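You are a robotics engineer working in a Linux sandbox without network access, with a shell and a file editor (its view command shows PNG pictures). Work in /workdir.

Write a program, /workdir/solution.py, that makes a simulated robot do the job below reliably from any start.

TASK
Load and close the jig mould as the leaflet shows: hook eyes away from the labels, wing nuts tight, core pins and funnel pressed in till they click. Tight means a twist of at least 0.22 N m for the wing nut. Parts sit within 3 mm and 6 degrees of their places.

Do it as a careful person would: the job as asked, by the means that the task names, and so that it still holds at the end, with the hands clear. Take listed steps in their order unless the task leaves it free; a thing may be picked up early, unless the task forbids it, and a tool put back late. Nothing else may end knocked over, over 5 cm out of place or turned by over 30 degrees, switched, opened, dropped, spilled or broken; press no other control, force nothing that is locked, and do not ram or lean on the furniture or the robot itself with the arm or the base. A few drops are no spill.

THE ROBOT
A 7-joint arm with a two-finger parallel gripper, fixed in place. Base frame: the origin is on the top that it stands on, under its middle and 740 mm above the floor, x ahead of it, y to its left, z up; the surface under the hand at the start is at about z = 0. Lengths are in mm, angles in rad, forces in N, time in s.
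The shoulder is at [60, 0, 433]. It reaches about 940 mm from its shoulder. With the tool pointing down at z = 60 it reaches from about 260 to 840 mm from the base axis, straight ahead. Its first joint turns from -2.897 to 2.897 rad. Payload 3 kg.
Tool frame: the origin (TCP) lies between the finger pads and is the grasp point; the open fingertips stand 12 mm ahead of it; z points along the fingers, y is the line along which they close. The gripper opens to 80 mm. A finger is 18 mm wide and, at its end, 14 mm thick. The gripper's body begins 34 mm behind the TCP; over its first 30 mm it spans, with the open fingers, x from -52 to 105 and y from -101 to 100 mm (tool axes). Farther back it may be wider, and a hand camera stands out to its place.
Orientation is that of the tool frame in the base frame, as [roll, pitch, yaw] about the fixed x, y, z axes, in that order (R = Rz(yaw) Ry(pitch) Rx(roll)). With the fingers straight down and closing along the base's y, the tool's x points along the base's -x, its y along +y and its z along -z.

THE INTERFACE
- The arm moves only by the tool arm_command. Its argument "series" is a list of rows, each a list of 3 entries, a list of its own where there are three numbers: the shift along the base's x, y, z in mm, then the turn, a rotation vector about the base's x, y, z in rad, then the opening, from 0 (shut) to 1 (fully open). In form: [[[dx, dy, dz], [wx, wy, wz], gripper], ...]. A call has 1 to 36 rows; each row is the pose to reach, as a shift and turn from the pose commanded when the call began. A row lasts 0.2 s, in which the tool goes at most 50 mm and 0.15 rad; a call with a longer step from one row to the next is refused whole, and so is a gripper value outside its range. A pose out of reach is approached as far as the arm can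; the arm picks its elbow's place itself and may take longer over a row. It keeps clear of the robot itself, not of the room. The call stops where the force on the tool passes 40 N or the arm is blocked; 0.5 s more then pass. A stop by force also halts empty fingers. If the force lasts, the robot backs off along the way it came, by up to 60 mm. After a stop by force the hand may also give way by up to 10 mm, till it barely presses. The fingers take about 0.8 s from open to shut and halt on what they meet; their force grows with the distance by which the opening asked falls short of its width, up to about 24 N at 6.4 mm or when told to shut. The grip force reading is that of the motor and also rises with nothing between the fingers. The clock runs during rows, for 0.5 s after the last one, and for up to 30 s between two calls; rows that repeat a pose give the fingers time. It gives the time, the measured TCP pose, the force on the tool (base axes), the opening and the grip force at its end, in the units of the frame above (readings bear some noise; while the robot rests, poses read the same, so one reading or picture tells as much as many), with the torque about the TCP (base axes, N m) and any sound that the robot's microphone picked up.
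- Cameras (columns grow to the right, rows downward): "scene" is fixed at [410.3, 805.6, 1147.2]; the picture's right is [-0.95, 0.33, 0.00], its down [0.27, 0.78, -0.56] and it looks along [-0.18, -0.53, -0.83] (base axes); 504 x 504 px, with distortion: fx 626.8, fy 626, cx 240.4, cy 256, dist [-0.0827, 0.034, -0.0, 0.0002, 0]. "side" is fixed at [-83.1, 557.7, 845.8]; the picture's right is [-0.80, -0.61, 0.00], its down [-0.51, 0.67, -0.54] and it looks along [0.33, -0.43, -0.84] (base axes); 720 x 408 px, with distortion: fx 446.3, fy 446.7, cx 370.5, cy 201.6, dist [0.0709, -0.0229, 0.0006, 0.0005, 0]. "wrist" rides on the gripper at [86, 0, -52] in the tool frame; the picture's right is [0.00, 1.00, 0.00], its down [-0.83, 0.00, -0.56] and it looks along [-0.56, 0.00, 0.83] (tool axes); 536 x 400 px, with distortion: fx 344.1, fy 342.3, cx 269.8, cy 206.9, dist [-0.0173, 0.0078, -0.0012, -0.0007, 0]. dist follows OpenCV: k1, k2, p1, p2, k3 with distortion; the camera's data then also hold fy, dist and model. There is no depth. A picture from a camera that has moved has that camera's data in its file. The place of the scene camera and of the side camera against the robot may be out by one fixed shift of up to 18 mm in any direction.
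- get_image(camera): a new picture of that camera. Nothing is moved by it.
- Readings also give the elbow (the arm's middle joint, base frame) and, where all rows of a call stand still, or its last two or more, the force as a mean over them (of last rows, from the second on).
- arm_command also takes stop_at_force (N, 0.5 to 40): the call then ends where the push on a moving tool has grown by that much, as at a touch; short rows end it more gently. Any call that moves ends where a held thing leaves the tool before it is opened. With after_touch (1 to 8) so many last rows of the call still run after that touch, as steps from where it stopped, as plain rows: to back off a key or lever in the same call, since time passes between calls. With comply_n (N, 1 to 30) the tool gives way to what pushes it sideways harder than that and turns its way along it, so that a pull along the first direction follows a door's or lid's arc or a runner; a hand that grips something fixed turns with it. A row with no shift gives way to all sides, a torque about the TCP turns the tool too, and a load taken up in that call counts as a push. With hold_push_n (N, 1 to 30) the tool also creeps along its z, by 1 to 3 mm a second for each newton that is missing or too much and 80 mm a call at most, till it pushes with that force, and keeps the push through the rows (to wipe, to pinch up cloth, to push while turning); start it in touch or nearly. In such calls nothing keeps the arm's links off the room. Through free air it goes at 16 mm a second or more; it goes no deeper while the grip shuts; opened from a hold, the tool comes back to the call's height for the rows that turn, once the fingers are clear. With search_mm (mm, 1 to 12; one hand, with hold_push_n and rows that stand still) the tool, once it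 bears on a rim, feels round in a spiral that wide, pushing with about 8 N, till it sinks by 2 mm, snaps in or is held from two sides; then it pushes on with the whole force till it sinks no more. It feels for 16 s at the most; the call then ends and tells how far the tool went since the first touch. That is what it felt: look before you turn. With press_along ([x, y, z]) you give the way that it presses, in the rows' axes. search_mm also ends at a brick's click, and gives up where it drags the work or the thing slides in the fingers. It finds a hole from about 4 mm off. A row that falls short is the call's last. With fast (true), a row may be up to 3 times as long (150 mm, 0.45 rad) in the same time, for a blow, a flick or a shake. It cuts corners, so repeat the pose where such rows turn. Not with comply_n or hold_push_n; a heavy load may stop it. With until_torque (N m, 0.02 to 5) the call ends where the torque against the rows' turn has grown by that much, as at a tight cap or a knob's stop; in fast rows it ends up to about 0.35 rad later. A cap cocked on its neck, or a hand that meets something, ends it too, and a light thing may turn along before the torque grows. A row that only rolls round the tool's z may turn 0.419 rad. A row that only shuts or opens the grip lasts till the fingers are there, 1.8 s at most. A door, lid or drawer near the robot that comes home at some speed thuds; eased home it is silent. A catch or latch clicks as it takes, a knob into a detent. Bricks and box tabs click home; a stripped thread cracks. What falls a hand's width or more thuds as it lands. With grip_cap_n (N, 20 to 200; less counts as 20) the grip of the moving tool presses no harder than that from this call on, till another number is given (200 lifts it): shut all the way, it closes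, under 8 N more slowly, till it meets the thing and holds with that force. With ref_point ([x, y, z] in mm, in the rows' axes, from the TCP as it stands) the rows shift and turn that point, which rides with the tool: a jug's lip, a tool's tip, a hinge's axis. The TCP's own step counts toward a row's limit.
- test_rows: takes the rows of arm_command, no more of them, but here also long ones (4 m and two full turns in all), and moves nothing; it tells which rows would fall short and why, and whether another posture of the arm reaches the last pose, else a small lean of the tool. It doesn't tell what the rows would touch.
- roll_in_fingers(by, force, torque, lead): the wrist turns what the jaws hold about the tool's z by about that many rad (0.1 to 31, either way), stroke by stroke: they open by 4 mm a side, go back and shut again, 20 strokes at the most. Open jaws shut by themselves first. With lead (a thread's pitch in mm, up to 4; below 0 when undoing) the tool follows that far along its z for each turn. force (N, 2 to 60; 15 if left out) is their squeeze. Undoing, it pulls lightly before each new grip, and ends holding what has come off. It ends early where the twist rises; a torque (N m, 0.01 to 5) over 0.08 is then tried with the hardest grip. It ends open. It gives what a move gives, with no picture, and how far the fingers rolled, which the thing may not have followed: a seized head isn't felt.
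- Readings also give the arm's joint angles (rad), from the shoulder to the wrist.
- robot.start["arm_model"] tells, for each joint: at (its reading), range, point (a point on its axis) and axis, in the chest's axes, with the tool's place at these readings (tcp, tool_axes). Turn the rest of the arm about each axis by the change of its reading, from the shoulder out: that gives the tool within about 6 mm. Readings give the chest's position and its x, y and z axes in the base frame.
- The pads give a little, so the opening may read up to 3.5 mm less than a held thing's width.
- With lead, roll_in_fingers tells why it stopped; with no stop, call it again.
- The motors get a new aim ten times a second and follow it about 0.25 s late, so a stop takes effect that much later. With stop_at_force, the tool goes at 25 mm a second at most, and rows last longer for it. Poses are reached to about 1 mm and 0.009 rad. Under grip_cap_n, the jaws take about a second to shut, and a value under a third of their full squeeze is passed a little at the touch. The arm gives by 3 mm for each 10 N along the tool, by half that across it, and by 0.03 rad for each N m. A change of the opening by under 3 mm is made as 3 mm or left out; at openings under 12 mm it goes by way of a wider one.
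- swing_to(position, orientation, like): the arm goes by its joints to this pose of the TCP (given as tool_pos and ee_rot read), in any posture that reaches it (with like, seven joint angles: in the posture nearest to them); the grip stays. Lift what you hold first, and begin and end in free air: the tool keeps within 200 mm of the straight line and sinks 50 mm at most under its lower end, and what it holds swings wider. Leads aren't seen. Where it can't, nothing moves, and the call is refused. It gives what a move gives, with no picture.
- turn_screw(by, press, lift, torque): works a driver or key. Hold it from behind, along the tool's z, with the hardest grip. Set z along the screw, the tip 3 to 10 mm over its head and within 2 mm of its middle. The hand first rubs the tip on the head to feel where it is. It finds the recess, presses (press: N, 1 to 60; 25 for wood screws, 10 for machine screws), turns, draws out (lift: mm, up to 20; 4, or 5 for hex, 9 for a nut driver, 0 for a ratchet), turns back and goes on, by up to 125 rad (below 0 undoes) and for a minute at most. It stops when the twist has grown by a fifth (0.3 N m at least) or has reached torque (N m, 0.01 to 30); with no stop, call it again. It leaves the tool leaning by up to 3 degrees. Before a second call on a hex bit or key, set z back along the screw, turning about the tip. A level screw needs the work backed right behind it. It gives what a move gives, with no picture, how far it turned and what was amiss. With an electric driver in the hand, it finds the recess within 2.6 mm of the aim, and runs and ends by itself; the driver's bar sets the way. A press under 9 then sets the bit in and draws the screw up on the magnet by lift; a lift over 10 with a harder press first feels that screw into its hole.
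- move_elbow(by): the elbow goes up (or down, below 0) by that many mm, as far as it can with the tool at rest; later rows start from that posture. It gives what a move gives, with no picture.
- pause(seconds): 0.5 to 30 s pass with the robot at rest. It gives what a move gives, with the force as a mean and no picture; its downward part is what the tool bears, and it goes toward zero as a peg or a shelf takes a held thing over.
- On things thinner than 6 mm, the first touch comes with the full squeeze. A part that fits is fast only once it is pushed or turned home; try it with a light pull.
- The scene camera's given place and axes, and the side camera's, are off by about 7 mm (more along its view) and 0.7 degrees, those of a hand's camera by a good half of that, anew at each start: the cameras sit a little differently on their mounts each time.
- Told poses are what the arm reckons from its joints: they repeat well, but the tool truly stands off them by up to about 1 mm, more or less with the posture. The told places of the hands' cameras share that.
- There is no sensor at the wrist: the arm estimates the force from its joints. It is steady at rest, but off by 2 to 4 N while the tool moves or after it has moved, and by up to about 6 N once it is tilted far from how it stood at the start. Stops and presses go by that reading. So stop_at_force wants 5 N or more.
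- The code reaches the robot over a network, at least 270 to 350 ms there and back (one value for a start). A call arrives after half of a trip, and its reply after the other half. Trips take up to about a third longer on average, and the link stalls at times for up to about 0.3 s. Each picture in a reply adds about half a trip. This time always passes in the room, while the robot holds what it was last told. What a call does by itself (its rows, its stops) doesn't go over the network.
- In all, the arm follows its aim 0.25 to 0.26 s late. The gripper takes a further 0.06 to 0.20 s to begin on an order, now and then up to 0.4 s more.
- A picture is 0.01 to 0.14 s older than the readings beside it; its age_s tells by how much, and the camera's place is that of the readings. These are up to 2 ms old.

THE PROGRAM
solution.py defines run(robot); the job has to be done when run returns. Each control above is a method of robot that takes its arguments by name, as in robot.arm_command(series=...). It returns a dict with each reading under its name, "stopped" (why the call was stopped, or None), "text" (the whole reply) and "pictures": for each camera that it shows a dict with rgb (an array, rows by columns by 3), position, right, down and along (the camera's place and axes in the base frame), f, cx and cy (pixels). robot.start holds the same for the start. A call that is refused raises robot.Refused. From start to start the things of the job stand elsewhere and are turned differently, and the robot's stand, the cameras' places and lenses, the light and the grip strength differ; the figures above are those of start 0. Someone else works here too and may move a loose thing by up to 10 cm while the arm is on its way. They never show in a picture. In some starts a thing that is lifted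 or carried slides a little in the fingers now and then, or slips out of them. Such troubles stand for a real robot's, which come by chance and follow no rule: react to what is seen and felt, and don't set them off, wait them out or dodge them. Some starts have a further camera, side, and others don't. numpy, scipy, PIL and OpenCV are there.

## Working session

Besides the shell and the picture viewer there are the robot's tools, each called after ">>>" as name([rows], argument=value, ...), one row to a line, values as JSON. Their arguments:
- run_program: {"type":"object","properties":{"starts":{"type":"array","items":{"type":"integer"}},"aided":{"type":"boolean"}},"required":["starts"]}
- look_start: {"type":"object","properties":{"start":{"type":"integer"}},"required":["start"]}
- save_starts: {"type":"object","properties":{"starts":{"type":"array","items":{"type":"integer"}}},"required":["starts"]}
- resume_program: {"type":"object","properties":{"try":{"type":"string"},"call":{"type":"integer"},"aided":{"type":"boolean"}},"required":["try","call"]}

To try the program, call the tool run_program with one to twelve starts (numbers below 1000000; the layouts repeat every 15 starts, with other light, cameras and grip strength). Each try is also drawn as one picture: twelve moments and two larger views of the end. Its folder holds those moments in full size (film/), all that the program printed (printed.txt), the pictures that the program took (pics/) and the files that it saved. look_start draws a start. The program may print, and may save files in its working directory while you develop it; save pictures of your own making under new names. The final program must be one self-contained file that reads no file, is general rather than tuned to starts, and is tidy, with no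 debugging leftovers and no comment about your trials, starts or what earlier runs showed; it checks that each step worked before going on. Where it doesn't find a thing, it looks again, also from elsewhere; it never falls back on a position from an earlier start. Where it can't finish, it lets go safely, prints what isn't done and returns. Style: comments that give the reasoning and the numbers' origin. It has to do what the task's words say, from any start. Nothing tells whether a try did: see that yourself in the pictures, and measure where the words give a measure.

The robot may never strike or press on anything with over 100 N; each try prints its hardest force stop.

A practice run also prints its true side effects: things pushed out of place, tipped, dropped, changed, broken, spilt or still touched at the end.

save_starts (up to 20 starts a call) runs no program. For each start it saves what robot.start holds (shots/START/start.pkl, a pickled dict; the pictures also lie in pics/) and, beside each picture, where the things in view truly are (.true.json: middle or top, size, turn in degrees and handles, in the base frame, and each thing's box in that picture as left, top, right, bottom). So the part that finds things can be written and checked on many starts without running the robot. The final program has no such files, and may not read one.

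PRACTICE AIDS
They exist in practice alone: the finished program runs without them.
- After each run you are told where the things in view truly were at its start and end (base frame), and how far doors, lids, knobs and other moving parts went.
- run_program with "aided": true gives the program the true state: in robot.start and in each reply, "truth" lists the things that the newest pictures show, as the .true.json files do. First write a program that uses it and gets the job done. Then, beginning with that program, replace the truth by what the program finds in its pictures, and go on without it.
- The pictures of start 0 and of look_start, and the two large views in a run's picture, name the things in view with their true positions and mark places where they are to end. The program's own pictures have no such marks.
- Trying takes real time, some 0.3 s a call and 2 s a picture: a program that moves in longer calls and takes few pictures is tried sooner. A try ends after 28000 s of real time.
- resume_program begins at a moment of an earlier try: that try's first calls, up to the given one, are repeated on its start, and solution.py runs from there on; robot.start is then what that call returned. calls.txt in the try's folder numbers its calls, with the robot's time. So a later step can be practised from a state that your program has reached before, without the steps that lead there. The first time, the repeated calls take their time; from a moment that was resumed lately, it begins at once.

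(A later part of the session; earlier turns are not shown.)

```bash
cd /workdir; cat src/c_vision*; cat src/d_arm*
```

```text
# ----------------------------------------------------------------------------------------------
# Seeing
# ----------------------------------------------------------------------------------------------

def orientation_maps(image, weak):
    """Cosine and sine of twice the gradient's direction, faded out for gradients under `weak`."""
    gx, gy = (cv2.Sobel(image, cv2.CV_32F, *order, scale=0.125) for order in ((1, 0), (0, 1)))
    xx, yy, xy = (gx * gx).mean(2), (gy * gy).mean(2), (gx * gy).mean(2)
    return np.dstack([xx - yy, 2 * xy]) / (xx + yy + weak ** 2)[..., None]


def adjusted(place, change):
    """The pose shifted (mm) and turned (rad) along and about its own axes."""
    return place @ pose(*change[:3]) @ turn(change[3:])


# Tints as log(red / green) and log(blue / green) less those of the table's wood, and their spread.
TINTS = {"wood": (0.03, 0.0, 0.14), "grey": (-0.15, 0.27, 0.11), "steel": (-0.12, 0.21, 0.11), "red": (0.8, 0.22, 0.28),
         "blue": (-0.55, 0.85, 0.3), "yellow": (0.05, -0.48, 0.19), "green": (-0.63, -0.5, 0.28),
         "orange": (0.7, -0.25, 0.3)}


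def chroma(image):
    return image[..., ::2] - image[..., 1:2]


class View:
    """A picture of the wrist camera. `things` are the (shape, pose) that may hide something in it."""

    def __init__(self, picture, tool, opening, mount, wood, things=()):
        self.picture, self.tool, self.camera = picture, tool, tool @ mount
        self.opening, self.wood, self.things, self.maps = opening, wood, list(things), {}
        # On a log scale an edge is as strong in the shade as in the light.
        self.image = cv2.GaussianBlur(np.log(picture["rgb"].astype(np.float32) + 14), (0, 0), 0.7)
        self.size = np.array(self.image.shape[1::-1])

    def middle(self):
        """The spot on the table that the camera looks at."""
        return self.camera[:2, 3] - self.camera[:2, 2] * self.camera[2, 3] / self.camera[2, 2]

    def pixels(self, points):
        local = (points - self.camera[:3, 3]) @ self.camera[:3, :3]
        x, y = (local[..., :2] / np.maximum(local[..., 2:], 10)).T
        k1, k2, p1, p2, _ = self.picture["dist"]
        r = np.minimum(x * x + y * y, 2)
        scale = 1 + k1 * r + k2 * r * r
        u, v = x * scale + 2 * p1 * x * y + p2 * (r + 2 * x * x), y * scale + p1 * (r + 2 * y * y) + 2 * p2 * x * y
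        return np.array([self.picture["f"] * u + self.picture["cx"], self.picture["fy"] * v + self.picture["cy"]]).T

    def shows(self, points, but=None):
        """Which points are in the picture and not behind the fingers or a thing other than `but`."""
        pixels = self.pixels(points)
        shown = ((pixels > 3) & (pixels < self.size - 4)).all(1)
        blockers = [(shape, place, 0.3) for shape, place in self.things if place is not but]
        if but is not self.tool:
            blockers.append((fingers(self.opening), self.tool, 0.8))
        for shape, place, margin in blockers:
            back = inverse(place)
            shown &= ~shape.hides(apply(back, points), apply(back, self.camera[:3, 3]), margin)
        return shown

    def own_edges(self, shape, place):
        """The shape's edges that it does not hide itself."""
        eye = apply(inverse(place), self.camera[:3, 3])
        edges = shape.contours(eye)
        return edges[~shape.hides(edges[:, :3], eye, -0.45)]

    def visible_edges(self, shape, place, but=None):
        edges = self.own_edges(shape, place)
        return edges[self.shows(apply(place, edges[:, :3]), but)]

    def project(self, edges, places):
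        """Pixels and unit normals of edge samples, for one pose or many."""
        rotations = np.swapaxes(places[..., :3, :3], -1, -2)
        points = edges[:, :3] @ rotations + places[..., None, :3, 3]
        pixels = self.pixels(points)
        along = unit(self.pixels(points + 0.1 * edges[:, 3:] @ rotations) - pixels)
        return pixels, along[..., ::-1] * (-1, 1)

    def sample(self, image, pixels):
        return np.stack([map_coordinates(image[..., k], [pixels[..., 1], pixels[..., 0]], order=1, mode="nearest")
                         for k in range(image.shape[2])], -1)

    def colour(self, points):
        """The median colour at those of the points that can be seen, or None."""
        points = points[self.shows(points)]
        return np.median(self.sample(self.image, self.pixels(points)), 0) if len(points) else None

    def tinted(self, tint):
        """A map of how well each pixel has the tint, from 0 to 1; the fingers' pixels count as 0.4."""
        if tint not in self.maps:
            light = self.image.mean(2)
            if tint.startswith("not "):
                result = 1 - self.tinted(tint[4:])
            elif tint == "thin":  # darker than what lies on both sides of it
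                result = cv2.morphologyEx(light, cv2.MORPH_BLACKHAT, np.ones((11, 11))) / 0.3 - 0.2
            elif tint == "dark":
                result = (np.median(light) - light) / 0.4 - 0.6
            elif tint == "white":
                result = (light - cv2.medianBlur((40 * light).astype(np.uint8), 81) / 40) / 0.25
            else:
                *middle, spread = TINTS[tint]
                result = np.exp(-0.5 * np.square((chroma(self.image) - self.wood - middle) / spread).sum(2))
            result = np.clip(result, 0, 1).astype(np.float32)
            for block in fingers(self.opening).blocks:
                corners = apply(self.tool, list(itertools.product(*block.reshape(3, 2))))
                cv2.fillConvexPoly(result, cv2.convexHull(self.pixels(corners).astype(np.int32)), 0.4)
            result[[0, -1]], result[:, [0, -1]] = 0.4, 0.4  # so does all that is outside the picture
            self.maps[tint] = result
        return self.maps[tint]

    def likeness(self, patch, spots):
        """For each (x, y, z, yaw), the share of the patch's points that have its tint."""
        tint, (x, y, z) = patch[0], patch[1].T
        c, s = np.cos(spots[:, 3:]), np.sin(spots[:, 3:])
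        points = spots[:, None, :3] + np.stack([c * x - s * y, s * x + c * y, 0 * c + z], 2)
        pixels = np.clip(self.pixels(points).round().astype(int), 0, self.size - 1)
        return self.tinted(tint)[pixels[..., 1], pixels[..., 0]].mean(1)

    def search(self, kind, height, middle, reach, heading=None, most=6):
        """Things of a kind that stand at that height within reach of the middle, as (score, pose)."""
        steps = np.arange(-(reach // kind.step), reach // kind.step + 1) * kind.step
        x, y = (grid.ravel() for grid in np.meshgrid(steps, steps))
        pivot = apply(pose(*middle[:2], height, heading or 0.0), kind.pivot)
        spots = np.c_[pivot[0] + x, pivot[1] + y, 0 * x + height, 0 * x][np.hypot(x, y) <= reach]
        pixels = self.pixels(spots[:, :3] + (0, 0, kind.rings[0][1][0, 2]))
        spots = spots[((pixels > 0) & (pixels < self.size)).all(1)]
        yaw_step = min(0.2, 1.2 * kind.step / kind.radius)
        if not kind.period:
            yaws = np.zeros(1)
        elif heading is None:
            yaws = np.arange(0, kind.period, yaw_step)
        else:
            yaws = heading + np.arange(-0.4, 0.41, yaw_step)
        scores, patches = np.ones(len(spots)), kind.rings + kind.patches
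        for number, (tint, points) in enumerate(patches):
            if number == len(kind.rings):
                spots, scores = np.repeat(spots, len(yaws), 0), np.repeat(scores, len(yaws))
                spots[:, 3] = np.resize(yaws, len(spots))
            share = self.likeness((tint, points - kind.pivot), spots)
            spots, scores = spots[share > 0.42], (scores * share ** (1 / len(patches)))[share > 0.42]
        found = []
        while len(spots) and len(found) < most:
            best = spots[np.argmax(scores)]
            close = np.linalg.norm(spots[:, :2] - best[:2], axis=1) < max(6, 3 * kind.step)
            if kind.period:
                close &= np.abs(wrapped((spots[:, 3] - best[3]) * 2 * PI / kind.period)) < 1
            order = np.argsort(-scores[close])[:300]
            places = np.array([pose(*spot) @ pose(*-kind.pivot) for spot in spots[close][order]])
            edges = self.visible_edges(kind.shape, places[0])
            if len(edges) >= 6:
                place = places[np.argmax(scores[close][order] + self.agreement(edges, places, 1.5))]
                place, support = self.fit(kind.shape, place, [5, 5, 0, 0, 0, 0.1 * bool(kind.period)])
                shown = len(self.visible_edges(kind.shape, place)) / len(self.own_edges(kind.shape, place))
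                found.append((scores.max() * support * shown ** 0.5, place))
            spots, scores = spots[~close], scores[~close]
        return sorted(found, key=lambda sighting: -sighting[0])

    def locate(self, shape, place, reach, twist, doubt):
        """By edges alone, the pose within reach and twist of the given one; also gives the support."""
        step = max(1, reach / 12)
        steps = np.arange(-reach, reach + 0.1, step)
        yaws = np.linspace(-twist, twist, 2 * int(twist * np.abs(shape.boxes[:, :, :2]).max() / step / 1.5) + 1) if twist else [0]
        places = np.array([place @ pose(x, y, 0, yaw) for x in steps for y in steps for yaw in yaws])
        edges = self.visible_edges(shape, place)
        if len(edges) < 6:
            return place, 0.0
        scores = self.agreement(edges[::len(edges) // 90 + 1], places, 1.5 * step)
        scores -= 0.002 * np.linalg.norm((places - place)[:, :2, 3], axis=1)  # where the edges leave it open, it has stayed
        return max((self.fit(shape, guess, doubt) for guess in places[np.argsort(-scores)[:12:4]]), key=lambda fit: fit[1])

    def agreement(self, edges, places, blur):
        """For each pose, how well the picture's edges agree with the given ones: from -1 to 1."""
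        if blur not in self.maps:
            self.maps[blur] = cv2.GaussianBlur(orientation_maps(self.image, 0.025), (0, 0), blur)
        pixels, normals = self.project(edges, np.asarray(places))
        c, s = self.sample(self.maps[blur], pixels).T
        nx, ny = normals.T
        inside = ((pixels > 0) & (pixels < self.size - 1)).all(-1).T
        return ((c * (nx * nx - ny * ny) + s * 2 * nx * ny) * inside).mean(0)

    def match(self, edges, place, reach):
        """For each sample the picture's edge within reach px across it: pixels, normals and weights."""
        pixels, normals = self.project(edges, place)
        offsets = np.arange(-reach - 1, reach + 1.01, 0.5)
        strip = pixels[:, None, None] + offsets[:, None] * normals[:, None, None]
        strip = strip + np.array([-1.2, 0, 1.2])[:, None, None] * (normals[:, ::-1] * (1, -1))[:, None, None]
        # Edges are put half way up in the picture's own scale; the log would pull them to the dark side.
        profile = np.exp(self.sample(self.image, strip)).mean(1)
        slope = np.linalg.norm(profile[:, 2:] - profile[:, :-2], axis=2) / profile.mean((1, 2))[:, None] / 3 ** 0.5
        before, here, after, offsets = slope[:, :-2], slope[:, 1:-1], slope[:, 2:], offsets[2:-2]
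        peaks = here * ((here >= before) & (here >= after))
        best = np.arange(len(edges)), np.argmax(peaks * np.exp(-0.5 * (offsets / reach) ** 2), 1)
        bend = np.minimum(before[best] - 2 * here[best] + after[best], -1e-6)
        offset = offsets[best[1]] + np.clip(0.25 * (before[best] - after[best]) / bend, -0.25, 0.25)
        return pixels + offset[:, None] * normals, normals, peaks[best] ** 2 / (peaks[best] ** 2 + 0.03 ** 2)

    def fit(self, shape, place, doubt, reaches=(4, 2.5, 1.5, 1.5), but=None):
        """The pose that fits the picture's edges best, and the share of them that it explains.

        `doubt` tells by how much the given pose may be off along and about its own axes.
        """
        change, support = fit_edges([(self, shape, lambda change: adjusted(place, change), but)], doubt, reaches)
        return adjusted(place, change), support[0]


def fit_edges(sights, doubt, reaches):
    """The changes, each about as large as its doubt, that lay shapes' edges on those of pictures.

    A sight is (view, shape, the shape's pose as a function of the changes, the thing that it is).
    Also gives the share of each sight's edges that is explained.
    """
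    doubt = np.maximum(doubt, 1e-6)
    change, support = np.zeros(len(doubt)), np.zeros(len(sights))
    trials = np.vstack([change, np.diag(0.01 * doubt)])
    for reach in reaches:
        matches = {}
        for k, (view, shape, placing, but) in enumerate(sights):
            edges = view.visible_edges(shape, placing(change), but)
            if len(edges) >= 6:
                matches[k] = edges, *view.match(edges, placing(change), reach)
        support[:] = 0
        for _ in range(3):
            # In units of the doubt the prior has the weight 1, like an edge that is good to 1 px.
            normal, pull = np.eye(len(doubt)), change / doubt
            for k, (edges, targets, normals, weights) in matches.items():
                view, _, placing, _ = sights[k]
                pixels = view.project(edges, np.array([placing(change + trial) for trial in trials]))[0]
                misses = ((pixels - targets) * normals).sum(2)
                slopes, trust = (misses[1:] - misses[0]) / 0.01, weights / (1 + (misses[0] / (reach / 3)) ** 2)
                normal, pull = normal + slopes * trust @ slopes.T, pull + slopes * trust @ misses[0]
                support[k] = np.mean(weights * (np.abs(misses[0]) < 1.0))
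            change = change - doubt * np.linalg.solve(normal, pull)
    return change, support


def calibrate(views, mount, landmarks=()):
    """The camera's true pose on the hand, from the fingers and from (shape, pose) seen in many views.

    The told pose may be out by some 4 mm, more along the view, and by 0.007 rad. The fingers fix the
    shift; things further off, seen from several sides, fix the turn.
    """
    def seen(view, change):
        return view.camera @ inverse(view.tool @ adjusted(mount, change))

    def darkness(view, mounts, outs, zs):
        ys = [side * (view.opening / 2 + out) for side in (-1, 1) for out in outs]
        points = np.array([(8.75, y, z, 1) for y in ys for z in zs]) @ (view.camera @ inverse(mounts)).transpose(0, 2, 1)
        return -view.sample(view.image, view.pixels(points[..., :3])).mean((1, 2))

    if not landmarks:  # a first guess: the pads are dark up to their white bands and down to their tips
        shifts = itertools.product(np.arange(-9, 9.1), np.arange(-9, 9.1), range(-14, 15, 2))
        mounts = np.array([mount @ pose(*shift) for shift in shifts])
        mount = mounts[np.argmax(sum(darkness(view, mounts, [8.4], (-3, 1, 5)) - darkness(view, mounts, [10.4], (-3, 1, 5))
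                                     + darkness(view, mounts, (3, 7), [8]) - darkness(view, mounts, (3, 7), [10.6])
                                     for view in views))]
    sights = []
    for view in views:
        view.camera = view.tool @ mount
        sights.append((view, fingers(view.opening), lambda c, v=view: seen(v, c[:6]) @ v.tool, view.tool))
        sights += [(view, shape, lambda c, v=view, k=6 + 3 * k, p=place: seen(v, c[:6]) @ p @ pose(c[k], c[k + 1], 0, c[k + 2]),
                    None) for k, (shape, place) in enumerate(landmarks)]
    change, support = fit_edges(sights, [3, 3, 3, 0.005, 0.005, 0.005] + [3, 3, 0.01] * len(landmarks), (6, 4, 3, 2, 1.5, 1.5))
    if support.max() < 0.5:
        raise Trouble("the fingers are not seen well enough to calibrate the camera")
    for view in views:
        view.camera, view.maps = view.tool @ adjusted(mount, change[:6]), {}
    return adjusted(mount, change[:6])


# ----------------------------------------------------------------------------------------------
# The arm
# ----------------------------------------------------------------------------------------------

class Chain:
    """The arm's joints. The controller follows a path with the least joint motion, and so does this."""

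    def __init__(self, start):
        model, chest = start["arm_model"], np.array(start["chest position"])
        self.zero = np.array(model["at"])
        self.low, self.high = np.array(model["range"]).T
        self.points, self.axes = np.array(model["point"]) + chest, unit(model["axis"])
        self.tcp, self.tool = np.array(model["tcp"]) + chest, np.array(model["tool_axes"]).T

    def forward(self, joints):
        """For each posture: the tool's place and axes, the Jacobian (m, rad) and the joints' places."""
        rotation, shift = np.tile(np.eye(3), (len(joints), 1, 1)), np.zeros((len(joints), 3))
        points, axes = [], []
        for point, axis, angle in zip(self.points, self.axes, (joints - self.zero).T):
            points.append(rotation @ point + shift)
            axes.append(rotation @ axis)
            rotation = rotation @ Rotation.from_rotvec(angle[:, None] * axis).as_matrix()
            shift = points[-1] - rotation @ point
        tcp, points, axes = rotation @ self.tcp + shift, np.stack(points, 1), np.stack(axes, 1)
        jacobian = np.concatenate([np.cross(axes, tcp[:, None] - points) / 1000, axes], 2).transpose(0, 2, 1)
        return tcp, rotation @ self.tool, jacobian, points

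    def follow(self, joints, path):
        """The postures at the path's end and the worst strain on the way, for each first posture."""
        joints = np.atleast_2d(joints).astype(float)
        worst = np.zeros(len(joints))
        for place in path:
            for _ in range(3):
                tcp, rotation, jacobian, points = self.forward(joints)
                spin = Rotation.from_matrix(place[:3, :3] @ rotation.transpose(0, 2, 1)).as_rotvec()
                error = np.c_[(place[:3, 3] - tcp) / 1000, spin]
                across = jacobian.transpose(0, 2, 1)
                joints = joints + (across @ np.linalg.solve(jacobian @ across + 1e-4 * np.eye(6), error[..., None]))[..., 0]
            worst = np.maximum(worst, self.strain(joints, points) + 9 * (np.abs(error).max(1) > 0.015))
        return joints, worst

    def strain(self, joints, points):
        """0 for an easy posture, 1 and more with a joint at its end or the elbow swung down low."""
        room = np.minimum(joints - self.low, self.high - joints) - 0.03
        wanted = np.array([0.4, 0.3, 0.4, 0.15, 0.3, 0.2, 0.4])
        return np.maximum((1 - room / wanted).clip(0).max(1) ** 2, (620 - points[:, 3, 2]).clip(0) ** 2 / 220 ** 2)

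    def alternatives(self, joints, place):
        """Two chains of postures, one each way, that leave the tool where it is."""
        postures = np.array([joints, joints], float)
        way = np.array([[1.0], [-1.0]]) * np.linalg.svd(self.forward(postures[:1])[2])[2][0, -1]
        chains, alive = ([], []), [True, True]
        for _ in range(40):
            free = np.linalg.svd(self.forward(postures)[2])[2][:, -1]
            way = free * np.sign((free * way).sum(1, keepdims=True))
            postures, strain = self.follow(postures + 0.15 * way, [place])
            for side in (0, 1):
                alive[side] = alive[side] and strain[side] < 1
                if alive[side]:
                    chains[side].append(postures[side])
        return chains


class Arm:
    """Moves the tool. Every move counts from where the tool is measured to be."""

    def __init__(self, robot):
        self.robot, self.chain, self.reading = robot, Chain(robot.start), robot.start
        self.opening = min(80.0, self.width)
        self.error = np.zeros(3)  # of the told place, up to 1 mm; the latest picture's data tell it

    @property
    def place(self):
        result = pose(*self.reading["tool_pos"] + self.error)
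        result[:3, :3] = Rotation.from_euler("xyz", self.reading["ee_rot"]).as_matrix()
        return result

    @property
    def height(self):
        return self.place[2, 3]

    @property
    def width(self):
        return self.reading["width"]

    @property
    def joints(self):
        return np.array(self.reading["joint angles"])

    def rows(self, poses):
        rows, start, last = [], self.place, np.zeros(3)
        for place in poses:
            spin = turn_between(start, place)
            last = min((spin, spin - 2 * PI * unit(spin)), key=lambda v: np.linalg.norm(v - last))
            shift = place[:3, 3] - start[:3, 3]
            shift = np.round(shift) if place is poses[-1] else shift  # the arm moves in whole millimetres
            rows.append([shift.tolist(), last.tolist(), self.opening / 80])
        return rows

    def command(self, poses, **options):
        """One call with a row for each pose. Tells whether it was stopped."""
        self.reading = self.robot.arm_command(series=self.rows(poses), **options)
        return bool(self.reading["stopped"])

    def reaches(self, path):
        """Ask the robot whether it can follow the path from where it stands."""
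        poses = between(self.place, path, 45)
        stride = len(poses) // 36 + 1
        reply = self.robot.test_rows(series=self.rows(poses[::-stride][::-1]))
        return "would fall short" not in reply["text"]

    def go(self, *path, step=40):
        """Move through free air, step mm in each row of 0.2 s."""
        poses = between(self.place, path, step)
        for first in range(0, len(poses), 22):  # 22 rows stay under half a turn
            part = poses[first:first + 22]
            stopped = self.command(part)
            if not stopped and distance(self.place, part[-1]) > 2:  # the arm had been sprung by a push
                stopped = self.command(between(self.place, part[-1:], step)[:22])
            if stopped or distance(self.place, part[-1]) > 4:
                raise Trouble("the arm did not get there: " + (self.reading["stopped"] or "out of reach"))

    def rise(self, z, step=20):
        if self.height < z - 1:
            self.go(at_height(self.place, z), step=step)

    def trim(self, goal):
        """Correct the pose, unless it is within half of the arm's steps of 1 mm and 0.0087 rad."""
        spin = np.round(0.95 * turn_between(self.place, goal) / 0.0087) * 0.0087
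        if not spin.any() and np.abs(goal - self.place)[:3, 3].max() < 0.56:
            return False
        trimmed = turn(spin) @ self.place
        trimmed[:3, 3] = goal[:3, 3]
        self.go(trimmed, step=10)
        return True

    def feel(self, goal, step=1.6, force=6):
        """Go straight to the goal unless something is touched, and tell whether it was.

        A touch on something rigid peaks at about 14 N for each mm of the row's length.
        """
        poses = between(self.place, [goal], step)
        return any(self.command(poses[first:first + 36], stop_at_force=force) for first in range(0, len(poses), 36))

    def lower(self, z, step=1.6, force=6):
        return self.feel(at_height(self.place, z), step, force)

    def press(self, force, rows, path=(), **options):
        """Push downwards with that force for so many rows, then along the path. Tells whether it clicked."""
        self.command([self.place] * rows + list(path), hold_push_n=force, press_along=[0, 0, -1], **options)
        return any(sound in self.reading["text"].partition("heard")[2] for sound in ("snap", "click"))

    def ease(self):
        """Take the push off slowly, so that nothing springs: the arm gives 0.3 mm for each newton."""
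        if self.reading["force"][2] > 5:
            self.command(between(self.place, [shifted(self.place, z=0.3 * (self.reading["force"][2] - 2))], 2))

    def grip(self, opening):
        self.opening = float(np.clip(opening, 0, 80))
        self.command([self.place])
        return self.width

    def swing(self, postures):
        """Go through other postures at the same tool pose, in steps that keep the tool within 5 mm."""
        position, angles = list(self.reading["tool_pos"]), list(self.reading["ee_rot"])
        for posture in postures[::-5][::-1]:
            try:
                self.reading = self.robot.swing_to(position=position, orientation=angles, like=posture.tolist())
            except self.robot.Refused:
                return

    def routes(self, start, joints, goal, then, clear):
        """Ways from start to goal after which the poses `then` are in reach, the easiest first.

        Each is (cost, first leg, change of posture, second leg, last posture). Close to its column the
        arm must hold its wrist outwards, far away inwards; about 350 mm out the forearm is upright and
        either is possible, so the posture is changed there.
        """
        here, there = to_polar(start), to_polar(goal)
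        rest = between(goal, then, 40)
        found = []
        for way in (0, 1):
            change = wrapped(there[3] - here[3])
            there[3] = here[3] + change - way * 2 * PI * np.sign(change)
            effort = 0.05 * abs(there[3] - here[3])
            direct = arc(here, there)
            if clear(direct):
                end, strain = self.chain.follow(joints, direct + rest)
                found.append((strain[0] + effort, strain[0], direct, [], [], end[0]))
                if found[-1][0] < 0.3:
                    break
            for radius in (350, 270):
                middle = np.r_[radius, (here + there)[1:4] / 2, 0, 0]
                first, second = arc(here, middle), arc(middle, there)
                halfway, first_strain = self.chain.follow(joints, first)
                if first_strain[0] >= 1 or not clear(first + second):
                    continue
                chains = self.chain.alternatives(halfway[0], first[-1])
                swings = [[]] + [chain[:k + 1] for chain in chains for k in range(1, len(chain), 2)]
                ends, strains = self.chain.follow([(swing or halfway)[-1] for swing in swings], second + rest)
                for swing, end, strain in zip(swings, ends, np.maximum(strains, first_strain[0])):
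                    found.append((strain + effort + 0.15 + 0.01 * len(swing), strain, first, swing, second, end))
        # The last joint's range is lopsided: with the fifth wound the other way, little of it is left.
        found.sort(key=lambda route: route[0] + 0.2 * max(0, route[-1][4] - 0.5))
        return [route[:1] + route[2:] for route in found if route[1] < 1]

    def travel(self, goal, then, clear, step=40):
        """Take the easiest route that the robot itself finds in reach."""
        for _ in range(2):
            for _, first, swing, second, _ in self.routes(self.place, self.joints, goal, then, clear)[:6]:
                if self.reaches(first + ([] if swing else second + list(then))):
                    self.go(*first, step=step)
                    self.swing(swing)
                    if swing and not self.reaches(second + list(then)):
                        break
                    return self.go(*second, step=step)
            else:
                break
        raise NoWay("no way to that pose")
```

```bash
cd /workdir; cat src/e_bench*
```

```text
# ----------------------------------------------------------------------------------------------
# What stands where
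# ----------------------------------------------------------------------------------------------

# The wrist camera's told pose on the hand: it looks 0.597 rad away from the fingers' direction.
TOLD_MOUNT = pose(86.2, 0, -51.9) @ turn([0, -0.597, 0]) @ pose(yaw=PI / 2)
# The hand behind the fingers: its body in two steps, the box on its back, the camera and the wrist.
HAND = boxes((-22, 22, -101, 101, -60, -34), (-32, 32, -101, 101, -100, -50), (-52, -28, -17, 17, -78, -44),
             (22, 105, -16, 16, -66, -34), (-46, 46, -46, 46, -220, -100))
# The robot's own plate, which hangs over the table, and its column with the 30 mm that the controller keeps.
STAND = boxes((-200, 149, -130, 220, 75, 100), (-10, 162, -60, 60, 115, 430), (-10, 135, -100, 100, 115, 430))
CARRY = 115  # at this height every load passes over the studs and nuts, and the arm still reaches its own foot


def finger_boxes(opening):
    return np.vstack([boxes((-9, 9, *sorted((side * opening / 2, side * (opening / 2 + out))), z0, z1))
                      for side in (-1, 1) for out, z0, z1 in ((14.5, -6, 12), (20, -16, -6), (27, -34, -16))])


class Thing:
    """Something on the table. Once it is in the mould, `seat` is its pose in the mould's frame."""

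    def __init__(self, name, shape, place):
        self.name, self.shape, self.place, self.seat = name, shape, place, None
        self.home = place


class Bench:
    """The things on the table as the camera has found them, and what the hand holds."""

    def __init__(self, robot, arm):
        self.robot, self.arm, self.mount, self.wood = robot, arm, TOLD_MOUNT, None
        self.things, self.views, self.mould, self.held, self.in_hand = [], [], None, None, None
        self.strangers = np.zeros((0, 4, 3))  # boxes round whatever else stands near

    def look(self, without=None):
        picture = self.robot.get_image(camera="wrist")["pictures"]["wrist"]
        camera = pose(*picture["position"])
        camera[:3, :3] = Rotation.from_matrix(np.array([picture[axis] for axis in ("right", "down", "along")]).T).as_matrix()
        tool = camera @ inverse(TOLD_MOUNT)
        self.arm.error = tool[:3, 3] - self.arm.reading["tool_pos"]
        if self.held:
            self.held.place = tool @ self.in_hand
        return View(picture, tool, self.arm.width, self.mount, self.wood,
                    [(thing.shape, thing.place) for thing in self.things if thing is not without])

    def loose(self, name):
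        return [thing for thing in self.things if thing.name == name and thing.seat is None]

    def seated(self, name=None):
        return [thing for thing in self.things if thing.seat is not None and name in (None, thing.name)]

    # --- room for the hand

    def obstacles(self, *but):
        return np.vstack([STAND] + [moved(thing.place, thing.shape.boxes) for thing in self.things
                                    if thing is not self.held and thing not in but])

    def clear(self, path):
        """Whether the hand and its load pass everything that is known by 2 mm or more."""
        solids = [HAND, finger_boxes(self.arm.width)] + ([moved(self.in_hand, self.held.shape.boxes)] if self.held else [])
        solids, obstacles = np.vstack(solids), self.obstacles()
        return all(gap(moved(place, solids), obstacles) > 2 for place in between(path[0], path, 25))

    def travel(self, goal, then=()):
        self.arm.travel(goal, then, self.clear, 30 if self.held else 40)

    # --- looking round

    def look_down_at(self, x, y):
        """A picture of that spot from 330 mm, above the leaflets; None if the arm cannot get there.

        The camera looks straight down, except far out, where the arm's reach ends.
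        """
        radius, azimuth = to_polar(pose(x, y))[:2]
        for lean in np.clip((820 - radius) / 300, 0, 1) * np.array([0.597, 0.3, 0]):
            camera = hand(0, 0, 330, 0, lean) @ TOLD_MOUNT
            ahead = camera[0, 3] - camera[2, 3] * camera[0, 2] / camera[2, 2]
            try:
                self.climb()
                self.travel(from_polar([max(radius, 315) - ahead, azimuth, 330, azimuth, 0, lean]))
                return self.look()
            except NoWay:
                continue
        return None

    def climb(self):
        """Come up to the height of the survey, away from the column and from the leaflet."""
        if self.arm.height < 200:
            azimuth = to_polar(self.arm.place)[1]
            for aside in (0, 0.4, -0.4, 0.8, -0.8):
                goal = from_polar([350, azimuth + aside, CARRY, azimuth + aside, 0, 0])
                if self.clear([goal, at_height(goal, 330)]):
                    self.travel(goal, [at_height(goal, 330)])
                    break
        self.arm.rise(330, 40)

    def descend(self):
        """Come down to the carrying height where there is room."""
        azimuth = to_polar(self.mould.place)[1]
        for aside in (0, 0.4, -0.4, 0.8, -0.8):
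            goal = from_polar([350, azimuth + aside, CARRY, azimuth + aside, 0, 0])
            if self.clear([at_height(goal, 330), goal]) and gap(moved(goal, HAND), self.strangers) > 30:
                self.travel(at_height(goal, 300), [goal])
                return self.arm.go(goal)
        raise Trouble("no room to bring the hand down")

    def views_of(self, spots):
        """Pictures of the spots, taken in one sweep round the robot from its nearer end."""
        spots = sorted(spots, key=lambda spot: to_polar(pose(*spot))[1])
        ends = [abs(to_polar(pose(*spot))[1] - to_polar(self.arm.place)[1]) for spot in (spots[0], spots[-1])]
        views = [self.look_down_at(*spot) for spot in (spots if ends[0] <= ends[1] else spots[::-1])]
        return [view for view in views if view]

    def sightings(self, kind, views, heights=None):
        """The poses at which the views show a kind of thing that is not yet known, the surest first."""
        found = []
        for view, height in itertools.product(views, heights or [kind.height]):
            eye = view.camera[:3, 3]
            for score, place in view.search(kind, height, view.middle(), 380):
                top = apply(place, kind.rings[0][1].mean(0))
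                behind = (eye + (top - eye) * (eye[2] + 2) / (eye[2] - top[2]))[None]
                if not any(thing.shape.hides(apply(inverse(thing.place), behind), apply(inverse(thing.place), eye), 2)[0]
                           for thing in self.things if thing.place[2, 3] + thing.shape.top > height + 3):
                    found.append((score, place))
        # What stands at the height that was assumed is seen at the same place from elsewhere.
        ranked = [(score + 0.3 * max([other for other, there in found if there is not place and distance(there, place) < 4],
                                     default=0), place) for score, place in found if score > 0.48]
        places = []
        for _, place in sorted(ranked, key=lambda sighting: -sighting[0]):
            if all(distance(place, other) > 18 for other in places):
                places.append(place)
        return places

    def enter(self, wanted, views):
        """Add the things that the views show, up to the wanted numbers. Tells whether all are known."""
        for name, count in wanted.items():
            missing = count - len(self.loose(name))
            if missing > 0:
                self.things += [Thing(name, KINDS[name].shape, place) for place in self.sightings(KINDS[name], views)[:missing]]
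        return all(len(self.loose(name)) == count for name, count in wanted.items())

    def find_mould(self):
        """Look round the robot till the mould's base is seen, and calibrate the camera on the way."""
        views = []
        for radius, degrees in ((320, (-90, -55, -20, 15, 50)), (580, range(-100, 61, 27)), (380, (-160, -125, 85, 120, 155))):
            views += self.views_of([AXIS + radius * np.array([np.cos(a), np.sin(a)]) for a in np.radians(degrees)])
            # Most of what is seen is the table's top; all tints are judged against its colour.
            self.wood = np.median([chroma(view.image[::4, ::4]) for view in views], (0, 1, 2))
            for view in views:
                view.wood = self.wood
            self.mount = calibrate(views, TOLD_MOUNT)
            if self.enter({"mould base": 1}, views):
                self.mould = self.things[0]
                return views
        raise Trouble("the mould's base was not found")

    def survey(self, wanted):
        """Find the wanted loose things anew: round the mould first, then further out, then by the robot."""
        first = self.mould is None
        views = self.find_mould() if first else []
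        self.things = [thing for thing in self.things if thing.name not in (*wanted, "rack") or thing.seat is not None]
        rounds = [[(-290, -60), (-290, 120), (0, 190), (280, 100), (280, -60)],
                  [(-430, -150), (-450, 50), (-330, 270), (-130, 60), (130, 60), (330, 270), (450, 50), (430, -170)]]
        for spots in rounds:
            views += self.views_of(apply(self.mould.place, [(*spot, 0) for spot in spots])[:, :2])
            if first and spots is rounds[0]:
                self.mount = calibrate(views, self.mount, [(BASE, self.mould.place)])
                self.enter({"leaflet": 1}, views)
            if self.enter(wanted, views):
                break
        self.views = views
        self.enter_rack(views)
        self.enter_strangers(views)
        self.descend()

    def enter_rack(self, views):
        """The hooks' rack lies under any hook that waits, in one of four ways."""
        places = [at_height(hook.place @ pose(-x), 0) for hook in self.loose("hook")[:1] for x in POCKETS]
        fits = [(support * len(view.visible_edges(RACK, place)), place) for view in views for guess in places
                for place, support in [view.fit(RACK, guess, [3, 3, 0, 0, 0, 0.03])]]
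        if fits:
            self.things.append(Thing("rack", RACK, max(fits, key=lambda fit: fit[0])[1]))

    def enter_strangers(self, views):
        """Put boxes round the spots near the parts through which no view sees the table's wood."""
        parts = np.array([thing.place[:2, 3] for thing in self.things if thing.name != "leaflet"])
        spots = dots(*(np.arange(low - 200, high + 200, 15) for low, high in zip(parts.min(0), parts.max(0))), 0)
        spots = spots[np.linalg.norm(spots[:, None, :2] - parts, axis=2).min(1) < 200]
        for middle, *edges in self.obstacles():
            flat = np.array([edge * (1, 1, 0) for edge in edges if np.hypot(*edge[:2]) > 1])
            along = np.abs((spots - middle) @ unit(flat).T) - np.linalg.norm(flat, axis=1)
            spots = spots[along.max(1) > 45]
        heights = np.zeros(len(spots))
        standing = np.ones(len(spots), bool)
        for z in (10, 50, 90, 130):
            shown, free = np.zeros(len(spots), bool), np.zeros(len(spots), bool)
            for view in views:
                shows = view.shows(spots + (0, 0, z))
                shown |= shows
                free |= shows & (view.likeness(("wood", ring(4, z)), np.c_[spots, heights * 0]) > 0.3)
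            standing &= ~free & (shown | (z > 10))
            heights[standing] = z + 30
        self.strangers = boxes(*[(x - 8, x + 8, y - 8, y + 8, 0, top) for (x, y, _), top in zip(spots, heights) if top])

    # --- measuring from close by

    def measure(self, thing, reach=12):
        """Measure a loose thing anew. Tells whether it is still within reach of where it was."""
        twist = 0.3 * bool(KINDS[thing.name].period)
        place, support = self.look(without=thing).locate(thing.shape, thing.place, reach, twist, [3, 3, 0, 0, 0, twist / 4])
        if support > 0.45:
            thing.place = place
        return support > 0.45

    def follow(self, thing, riders, reach):
        """Measure a thing that is slid about, and move what lies on it along."""
        self.arm.grip(80)
        place, support = self.look(without=thing).locate(thing.shape, thing.place, reach, reach / 50, [2, 2, 0, 0, 0, 0.03])
        if support < 0.3:
            raise Lost(f"the {thing.name} is not where it was")
        for member in (*riders, thing):
            member.place = place @ inverse(thing.place) @ member.place

    def measure_mould(self, view):
        """Fit the base together with all that is seated in it, and give the share of edges explained."""
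        start = self.mould.place
        members = [(self.mould, np.eye(4))] + [(thing, thing.seat) for thing in self.seated()
                                               if thing.name == "cover" or thing.shape is INSERT]
        sights = [(view, thing.shape, lambda change, seat=seat: adjusted(start, change) @ seat, thing.place)
                  for thing, seat in members]
        change, support = fit_edges(sights, [3, 3, 0.6, 0.003, 0.003, 0.02], (7, 5, 3, 2, 1.5, 1.5))
        counts = [len(view.visible_edges(shape, placing(change), but)) for _, shape, placing, but in sights]
        support = np.dot(support, counts) / max(sum(counts), 1)
        if support > 0.4:
            place = adjusted(start, change)
            self.mould.place = pose(*place[:3, 3], yaw_of(place))
            for thing in self.seated():
                thing.place = self.mould.place @ thing.seat
        return support

    def measure_held(self, view):
        """Find the load's pose in the hand, and give the share of its edges that is explained.

        It is taken to be where it was, unless a slide or a turn between the pads fits clearly better.
        """
        thing = self.held

        def fitted(start, doubt):
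            sight = view, thing.shape, lambda change: adjusted(view.tool, change) @ start, thing.place
            change, support = fit_edges([sight], doubt, (4, 2.5, 1.5, 1.5))
            return support[0], adjusted(np.eye(4), change) @ start

        def oddness(in_hand):
            """A part seen end on looks alike when it is turned and when it is shifted; the lesser move is believed."""
            return 0.01 * distance(in_hand, self.in_hand) + 0.6 * np.linalg.norm(turn_between(in_hand, self.in_hand))

        support, in_hand = fitted(self.in_hand, [0.6, 0.3, 0.4, 0.008, 0.012, 0.008])
        slides = np.array([pose(x, 0, z) @ turn([0, pitch, 0]) @ self.in_hand for x in np.arange(-16, 16.1)
                           for z in np.arange(-5, 14.1) for pitch in np.arange(-0.42, 0.43, 0.07)])
        edges = view.visible_edges(thing.shape, thing.place, thing.place)
        scores = view.agreement(edges[::len(edges) // 90 + 1], view.tool @ slides, 1.5).reshape(-1, 13)
        level = slides.reshape(-1, 13, 4, 4)[np.argsort(-scores[:, 6])[:9:3], 6]
        merit = support - oddness(in_hand) + 0.06
        for slide in (*level, *slides[np.argsort(-scores.ravel())[:40:8]]):
            other_support, other = fitted(slide, [1.5, 0.3, 1.5, 0.01, 0.04, 0.01])
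            if other_support - oddness(other) > merit:
                merit, support, in_hand = other_support - oddness(other), other_support, other
        self.in_hand, thing.place = in_hand, view.tool @ in_hand
        return support
```

```bash
cd /workdir; cat src/f_hands*
```

```text
# ----------------------------------------------------------------------------------------------
# Picking up and bringing to the mould
# ----------------------------------------------------------------------------------------------

class Grip:
    """The hand's pose on a part, the opening to come with, and the width that a good hold reads."""

    def __init__(self, place, opening, width, cost=0.0):
        self.place, self.opening, self.width, self.cost = place, opening, width, cost

    def way(self, thing):
        """The hand's poses on its way to the thing: at the carrying height, 40 mm off, and there."""
        there = thing.place @ self.place
        near = there @ pose(z=-40)
        return at_height(near, CARRY), near, there


def all_round(z, opening, width):
    return [Grip(hand(0, 0, z, yaw), opening, width) for yaw in np.arange(0, 2 * PI, PI / 8)]


ACROSS = (-PI / 2, PI / 2)  # the fingers close along the part's x
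# The fingertips reach 12 mm past the TCP; these heights leave them 2 mm or more above what lies beneath.
GRIPS = {
    INSERT: [Grip(hand(0, y, 23.5, yaw, lean), 48, 31.5, cost + 1.5 * abs(lean)) for yaw in ACROSS
             for y, cost in ((-14, 0), (-26, 0.15), (25, 0.15), (32, 0.4)) for lean in (0, -0.2, 0.2, -0.4)]
    + [Grip(hand(0, 0, 23.5, yaw, lean), 80, 71.5, 0.8 + 1.5 * abs(lean)) for yaw in (0, PI) for lean in (0, -0.2, -0.4)],
    HOOK: [Grip(hand(-9, 6.5, 10.2, yaw), 16, 1.2) for yaw in ACROSS],  # by its shank, over the rack's channel
    DOWEL: all_round(37, 30, 11.2),
    COVER: [Grip(hand(0, BOSS_Y, 25, yaw), 56, 31.7) for yaw in ACROSS],
    WASHER: all_round(14.5, 40, 20.6),
    # Up to 0.5 rad off its wings the pads still hold the nut by its hub.
    NUT: [Grip(hand(0, 0, 14.5, yaw + aside), 34, 15.2, abs(aside) / 2) for yaw in (0, PI) for aside in (0, -0.42, 0.42)]
    + [Grip(hand(0, 0, 14.5, yaw), 54, 37.2, 0.6) for yaw in ACROSS],
    PIN: all_round(14, 28, 12.8),
    FUNNEL: all_round(17, 46, 29.6),
}


def touches(spots):
    """Ways to rest the shut fingertips, or one of the open ones, on one of these spots."""
    ways = []
    for spot, yaw, lean, aside in itertools.product(spots, np.arange(0, 2 * PI, PI / 8), (0, -0.3, 0.3, -0.5, 0.6), (0, -47, 47)):
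        place = hand(*spot, yaw, lean) @ pose(7 * np.sign(lean), aside, -12)
        ways.append(Grip(place, 80 * bool(aside), 0, 0.5 * bool(aside) + 1.5 * abs(lean) + 0.004 * np.hypot(*spot[:2])))
    return ways


TOUCHES = {INSERT: touches(dots((-10, 0, 10), (-26, 26), 18)), RACK: touches(dots(np.arange(-72, 73, 24), (-19,), 18))}
ANY_TURN = (DOWEL, WASHER, NUT, PIN, FUNNEL)  # these may go to their seats turned in any way


def awkwardness(place):
    """The wrist is at ease with the camera towards the robot, but near the column with it outwards."""
    radius, azimuth, _, yaw = to_polar(place)[:4]
    return 0.12 * abs(wrapped(yaw - azimuth - PI * (radius < 300)))


class Hands:
    """Chooses grips, picks parts up and brings them over their seats."""

    def __init__(self, arm, bench):
        self.arm, self.bench, self.known_reach = arm, bench, {}
        self.grip = self.origin = None  # how the load is held, and where it was taken from

    def in_reach(self, place):
        """Whether the arm's model finds a way down to the pose."""
        key = tuple(np.round(to_polar(place) / (15, 0.06, 15, 0.1, 0.1, 0.1)))
        if key not in self.known_reach:
            self.known_reach[key] = bool(self.arm.routes(self.arm.place, self.arm.joints, at_height(place, CARRY),
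                                                         [place], lambda path: True))
        return self.known_reach[key]

    def crowding(self, thing, grip):
        """A cost for how closely the hand would pass other things on its way to the grip."""
        solids = np.vstack([HAND, finger_boxes(grip.opening)])
        solids = np.vstack([moved(place, solids) for place in between(grip.way(thing)[0], grip.way(thing)[1:], 20)])
        room = gap(solids, self.bench.obstacles(thing))
        if room < 2.5 or gap(moved(thing.place @ grip.place, HAND), boxes((-2e3, 2e3, -2e3, 2e3, -50, 0))) < 5:
            return np.inf
        return 0.03 * max(0, 12 - room) + 0.06 * max(0, 20 - gap(solids, self.bench.strangers))

    def seat_options(self, shape, seat, grip):
        """The seat, turned in the ways that are open to the part in this grip, the easiest first."""
        seats = [seat]
        if shape in ANY_TURN:
            seats = [spun(seat, yaw + aside - yaw_of(seat @ grip)) for yaw in ACROSS for aside in (0, -0.5, 0.5)]
        options = []
        for option in seats:
            there = self.bench.mould.place @ option @ grip
            solids = np.vstack([moved(shifted(there, z=up), HAND) for up in (0, 25, 50)])
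            if gap(solids, self.bench.obstacles()) > 3:
                options.append((awkwardness(there) + 0.3 * abs(np.cos(yaw_of(option @ grip))), option, there))
        return sorted(options, key=lambda option: option[0])

    def plans(self, things, seat=None):
        """The (thing, grip) that can be picked up and, if a seat is given, put there: the best first."""
        plans = []
        for thing in things:
            for grip in GRIPS[thing.shape]:
                cost = grip.cost + awkwardness(thing.place @ grip.place) + self.crowding(thing, grip)
                if cost < np.inf:
                    options = [(0, None, None)] if seat is None else self.seat_options(thing.shape, seat, grip.place)
                    plans += [(cost + options[0][0], thing, grip, options)] if options else []
        for _, thing, grip, options in sorted(plans, key=lambda plan: plan[0]):
            if any(there is None or self.in_reach(there) for _, _, there in options):
                yield thing, grip

    def come_over(self, plans, shift=(0, 0)):
        """Go above the first of the plans that the arm can follow; None if there is none."""
        self.arm.rise(CARRY)
        for thing, grip in itertools.islice(plans, 10):
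            high, near, there = grip.way(thing)
            try:
                self.bench.travel(high, [near, there, shifted(there, *shift)])
                return thing, grip
            except NoWay:
                continue
        return None

    def make_room(self, thing, parts, seat):
        """Slide a thing by the shortest free way to where the parts (itself, or those on it) can be taken."""
        bench, group = self.bench, [thing, *(part for part in parts if part is not thing)]
        places, others = [member.place for member in group], bench.obstacles(*group)
        least = min(4, gap(moved(thing.place, thing.shape.boxes), others) - 0.5)
        for reach, angle in itertools.product(range(30, 151, 20), np.arange(0, 2 * PI, PI / 8)):
            shift = reach * np.array([np.cos(angle), np.sin(angle)])
            way = [moved(shifted(thing.place, *shift * share), thing.shape.boxes) for share in np.arange(0.125, 1.1, 0.125)]
            if gap(np.vstack(way), others) < least or gap(way[-1], np.vstack([others, bench.strangers])) < 15:
                continue
            for member, place in zip(group, places):
                member.place = shifted(place, *shift)
            roomy = all(any(grip.cost < 0.2 and gap(moved(part.place @ grip.place, HAND), others) > 20
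                            and self.in_reach(part.place @ grip.place) for _, grip in self.plans([part], seat))
                        for part in parts)
            for member, place in zip(group, places):
                member.place = place
            if roomy and self.slide(thing, shift, group[1:]):
                return
        raise NoWay(f"no room can be made round the {thing.name}")

    def slide(self, thing, shift, riders=()):
        """Draw a thing along the table under a fingertip. Tells whether the hand had a way to do so."""
        arm, bench = self.arm, self.bench
        others = bench.obstacles(thing, *riders)

        def free(touch):
            solids = moved(thing.place @ touch.place, np.vstack([HAND, finger_boxes(touch.opening)]))
            return all(gap(moved(pose(*np.multiply(shift, share)), solids), others) > 2.5 for share in np.arange(0, 1.1, 0.125))

        ways = sorted(TOUCHES[thing.shape], key=lambda touch: touch.cost + awkwardness(thing.place @ touch.place))
        plan = self.come_over(((thing, touch) for touch in ways if free(touch) and self.crowding(thing, touch) < np.inf), shift)
        if plan is None:
            return False
        bench.follow(thing, riders, 8)
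        _, near, there = plan[1].way(thing)
        arm.grip(plan[1].opening)
        arm.go(at_height(near, arm.height), near, there @ pose(z=-8), step=20)
        arm.feel(there @ pose(z=6))
        start = arm.place
        # The pads hold better than the table does; the push is kept above the error of its reading.
        arm.press(9, 3)
        for goal in between(start, [shifted(start, *shift)], 16):
            if arm.height < start[2, 3] - 5:  # the fingertip is slipping off
                break
            arm.press(9, 0, between(arm.place, [at_height(goal, arm.height)], 4))
        arm.ease()
        for member in (thing, *riders):
            member.place = shifted(member.place, *(arm.place - start)[:2, 3])
        arm.go(arm.place @ pose(z=-40), step=15)
        arm.rise(CARRY)
        bench.follow(thing, riders, 30)
        return True

    def pick(self, thing, grip):
        """From above the thing: look twice, since it may have been moved, and take it."""
        arm, bench = self.arm, self.bench
        arm.grip(grip.opening)
        for _ in range(2):
            if not bench.measure(thing) or self.crowding(thing, grip) == np.inf:
                raise Lost(f"the {thing.name} is not where it was")
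            _, near, there = grip.way(thing)
            if arm.height > near[2, 3] + 10:
                arm.go(at_height(near, arm.height), near, step=25)
        arm.trim(near)
        goal = shifted(arm.place, *(there - near)[:2, 3], there[2, 3] - arm.height)
        # The force reading swings in a quick move, so a stop counts only if it comes again in a slow one.
        if arm.feel(goal, step=4, force=7) and arm.feel(goal) and distance(arm.place, goal) > 1.5:
            arm.go(near, step=15)
            raise Lost(f"the fingers touched something on their way to the {thing.name}")
        width = arm.grip(0)
        if abs(width - grip.width) > 2:
            arm.grip(grip.opening)
            arm.go(near, step=15)
            raise Lost(f"the fingers did not close on the {thing.name}")
        # The pads centre and square the part across themselves; along them it stays as it lay.
        x, _, z = (inverse(arm.place) @ there)[:3, 3]
        bench.held, bench.in_hand, self.grip, self.origin = thing, pose(x, 0, z) @ inverse(grip.place), grip, thing.place

    def lift(self):
        self.arm.rise(self.arm.height + 15, step=5)  # pins and dowels are drawn out of holes
        self.arm.rise(CARRY)

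    def check_hold(self, view):
        thing = self.bench.held
        if self.arm.width < self.grip.width - 3 or self.bench.measure_held(view) < 0.3:
            raise Lost(f"the {thing.name} is no longer in the fingers as it was")

    def bring(self, seat, hover):
        """Hold the load `hover` mm over its seat, as measured in pictures that show both."""
        arm, bench = self.arm, self.bench
        for _, seat, there in self.seat_options(bench.held.shape, seat, inverse(bench.in_hand)):
            try:
                bench.travel(at_height(there, CARRY), [there])
                break
            except NoWay:
                continue
        else:
            raise NoWay(f"no way to the seat of the {bench.held.name}")
        self.align(seat, hover)
        return seat

    def align(self, seat, hover):
        arm, bench = self.arm, self.bench
        for look in range(4):
            view = bench.look()
            self.check_hold(view)
            if bench.measure_mould(view) < 0.4 and bench.held.shape is not COVER:
                raise Lost("the mould is not where it was")
            goal = shifted(bench.mould.place @ seat, z=hover) @ inverse(bench.in_hand)
            if gap(moved(shifted(goal, z=-hover), HAND), bench.obstacles()) < 1:
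                raise Trouble(f"the {bench.held.name} has turned in the fingers")
            if arm.height > goal[2, 3] + 8:
                arm.go(at_height(goal, arm.height), shifted(goal, z=3), step=20)
                arm.trim(goal)
            elif not arm.trim(goal) and look:
                return

    def above(self, seat):
        """How far the load still is above its seat."""
        return (self.arm.place @ self.bench.in_hand - self.bench.mould.place @ seat)[2, 3]

    def put_back(self):
        """Set the load down where it was taken from."""
        arm, bench, thing = self.arm, self.bench, self.bench.held
        there = self.origin @ inverse(bench.in_hand)
        arm.rise(CARRY)
        bench.travel(at_height(there, CARRY), [there])
        arm.go(shifted(there, z=20), step=20)
        arm.lower(there[2, 3] - 3)
        thing.place, bench.held = self.origin, None
        arm.grip(self.grip.opening)
        arm.go(arm.place @ pose(z=-40), step=15)

    def let_go(self, seat, more):
        """Open by so much more than the part's width and leave it in the mould."""
        thing, self.bench.held = self.bench.held, None
        thing.seat, thing.place = seat, self.bench.mould.place @ seat
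        self.arm.ease()
        self.arm.grip(self.grip.width + more)
        self.arm.rise(self.arm.height + 25, step=12)
```

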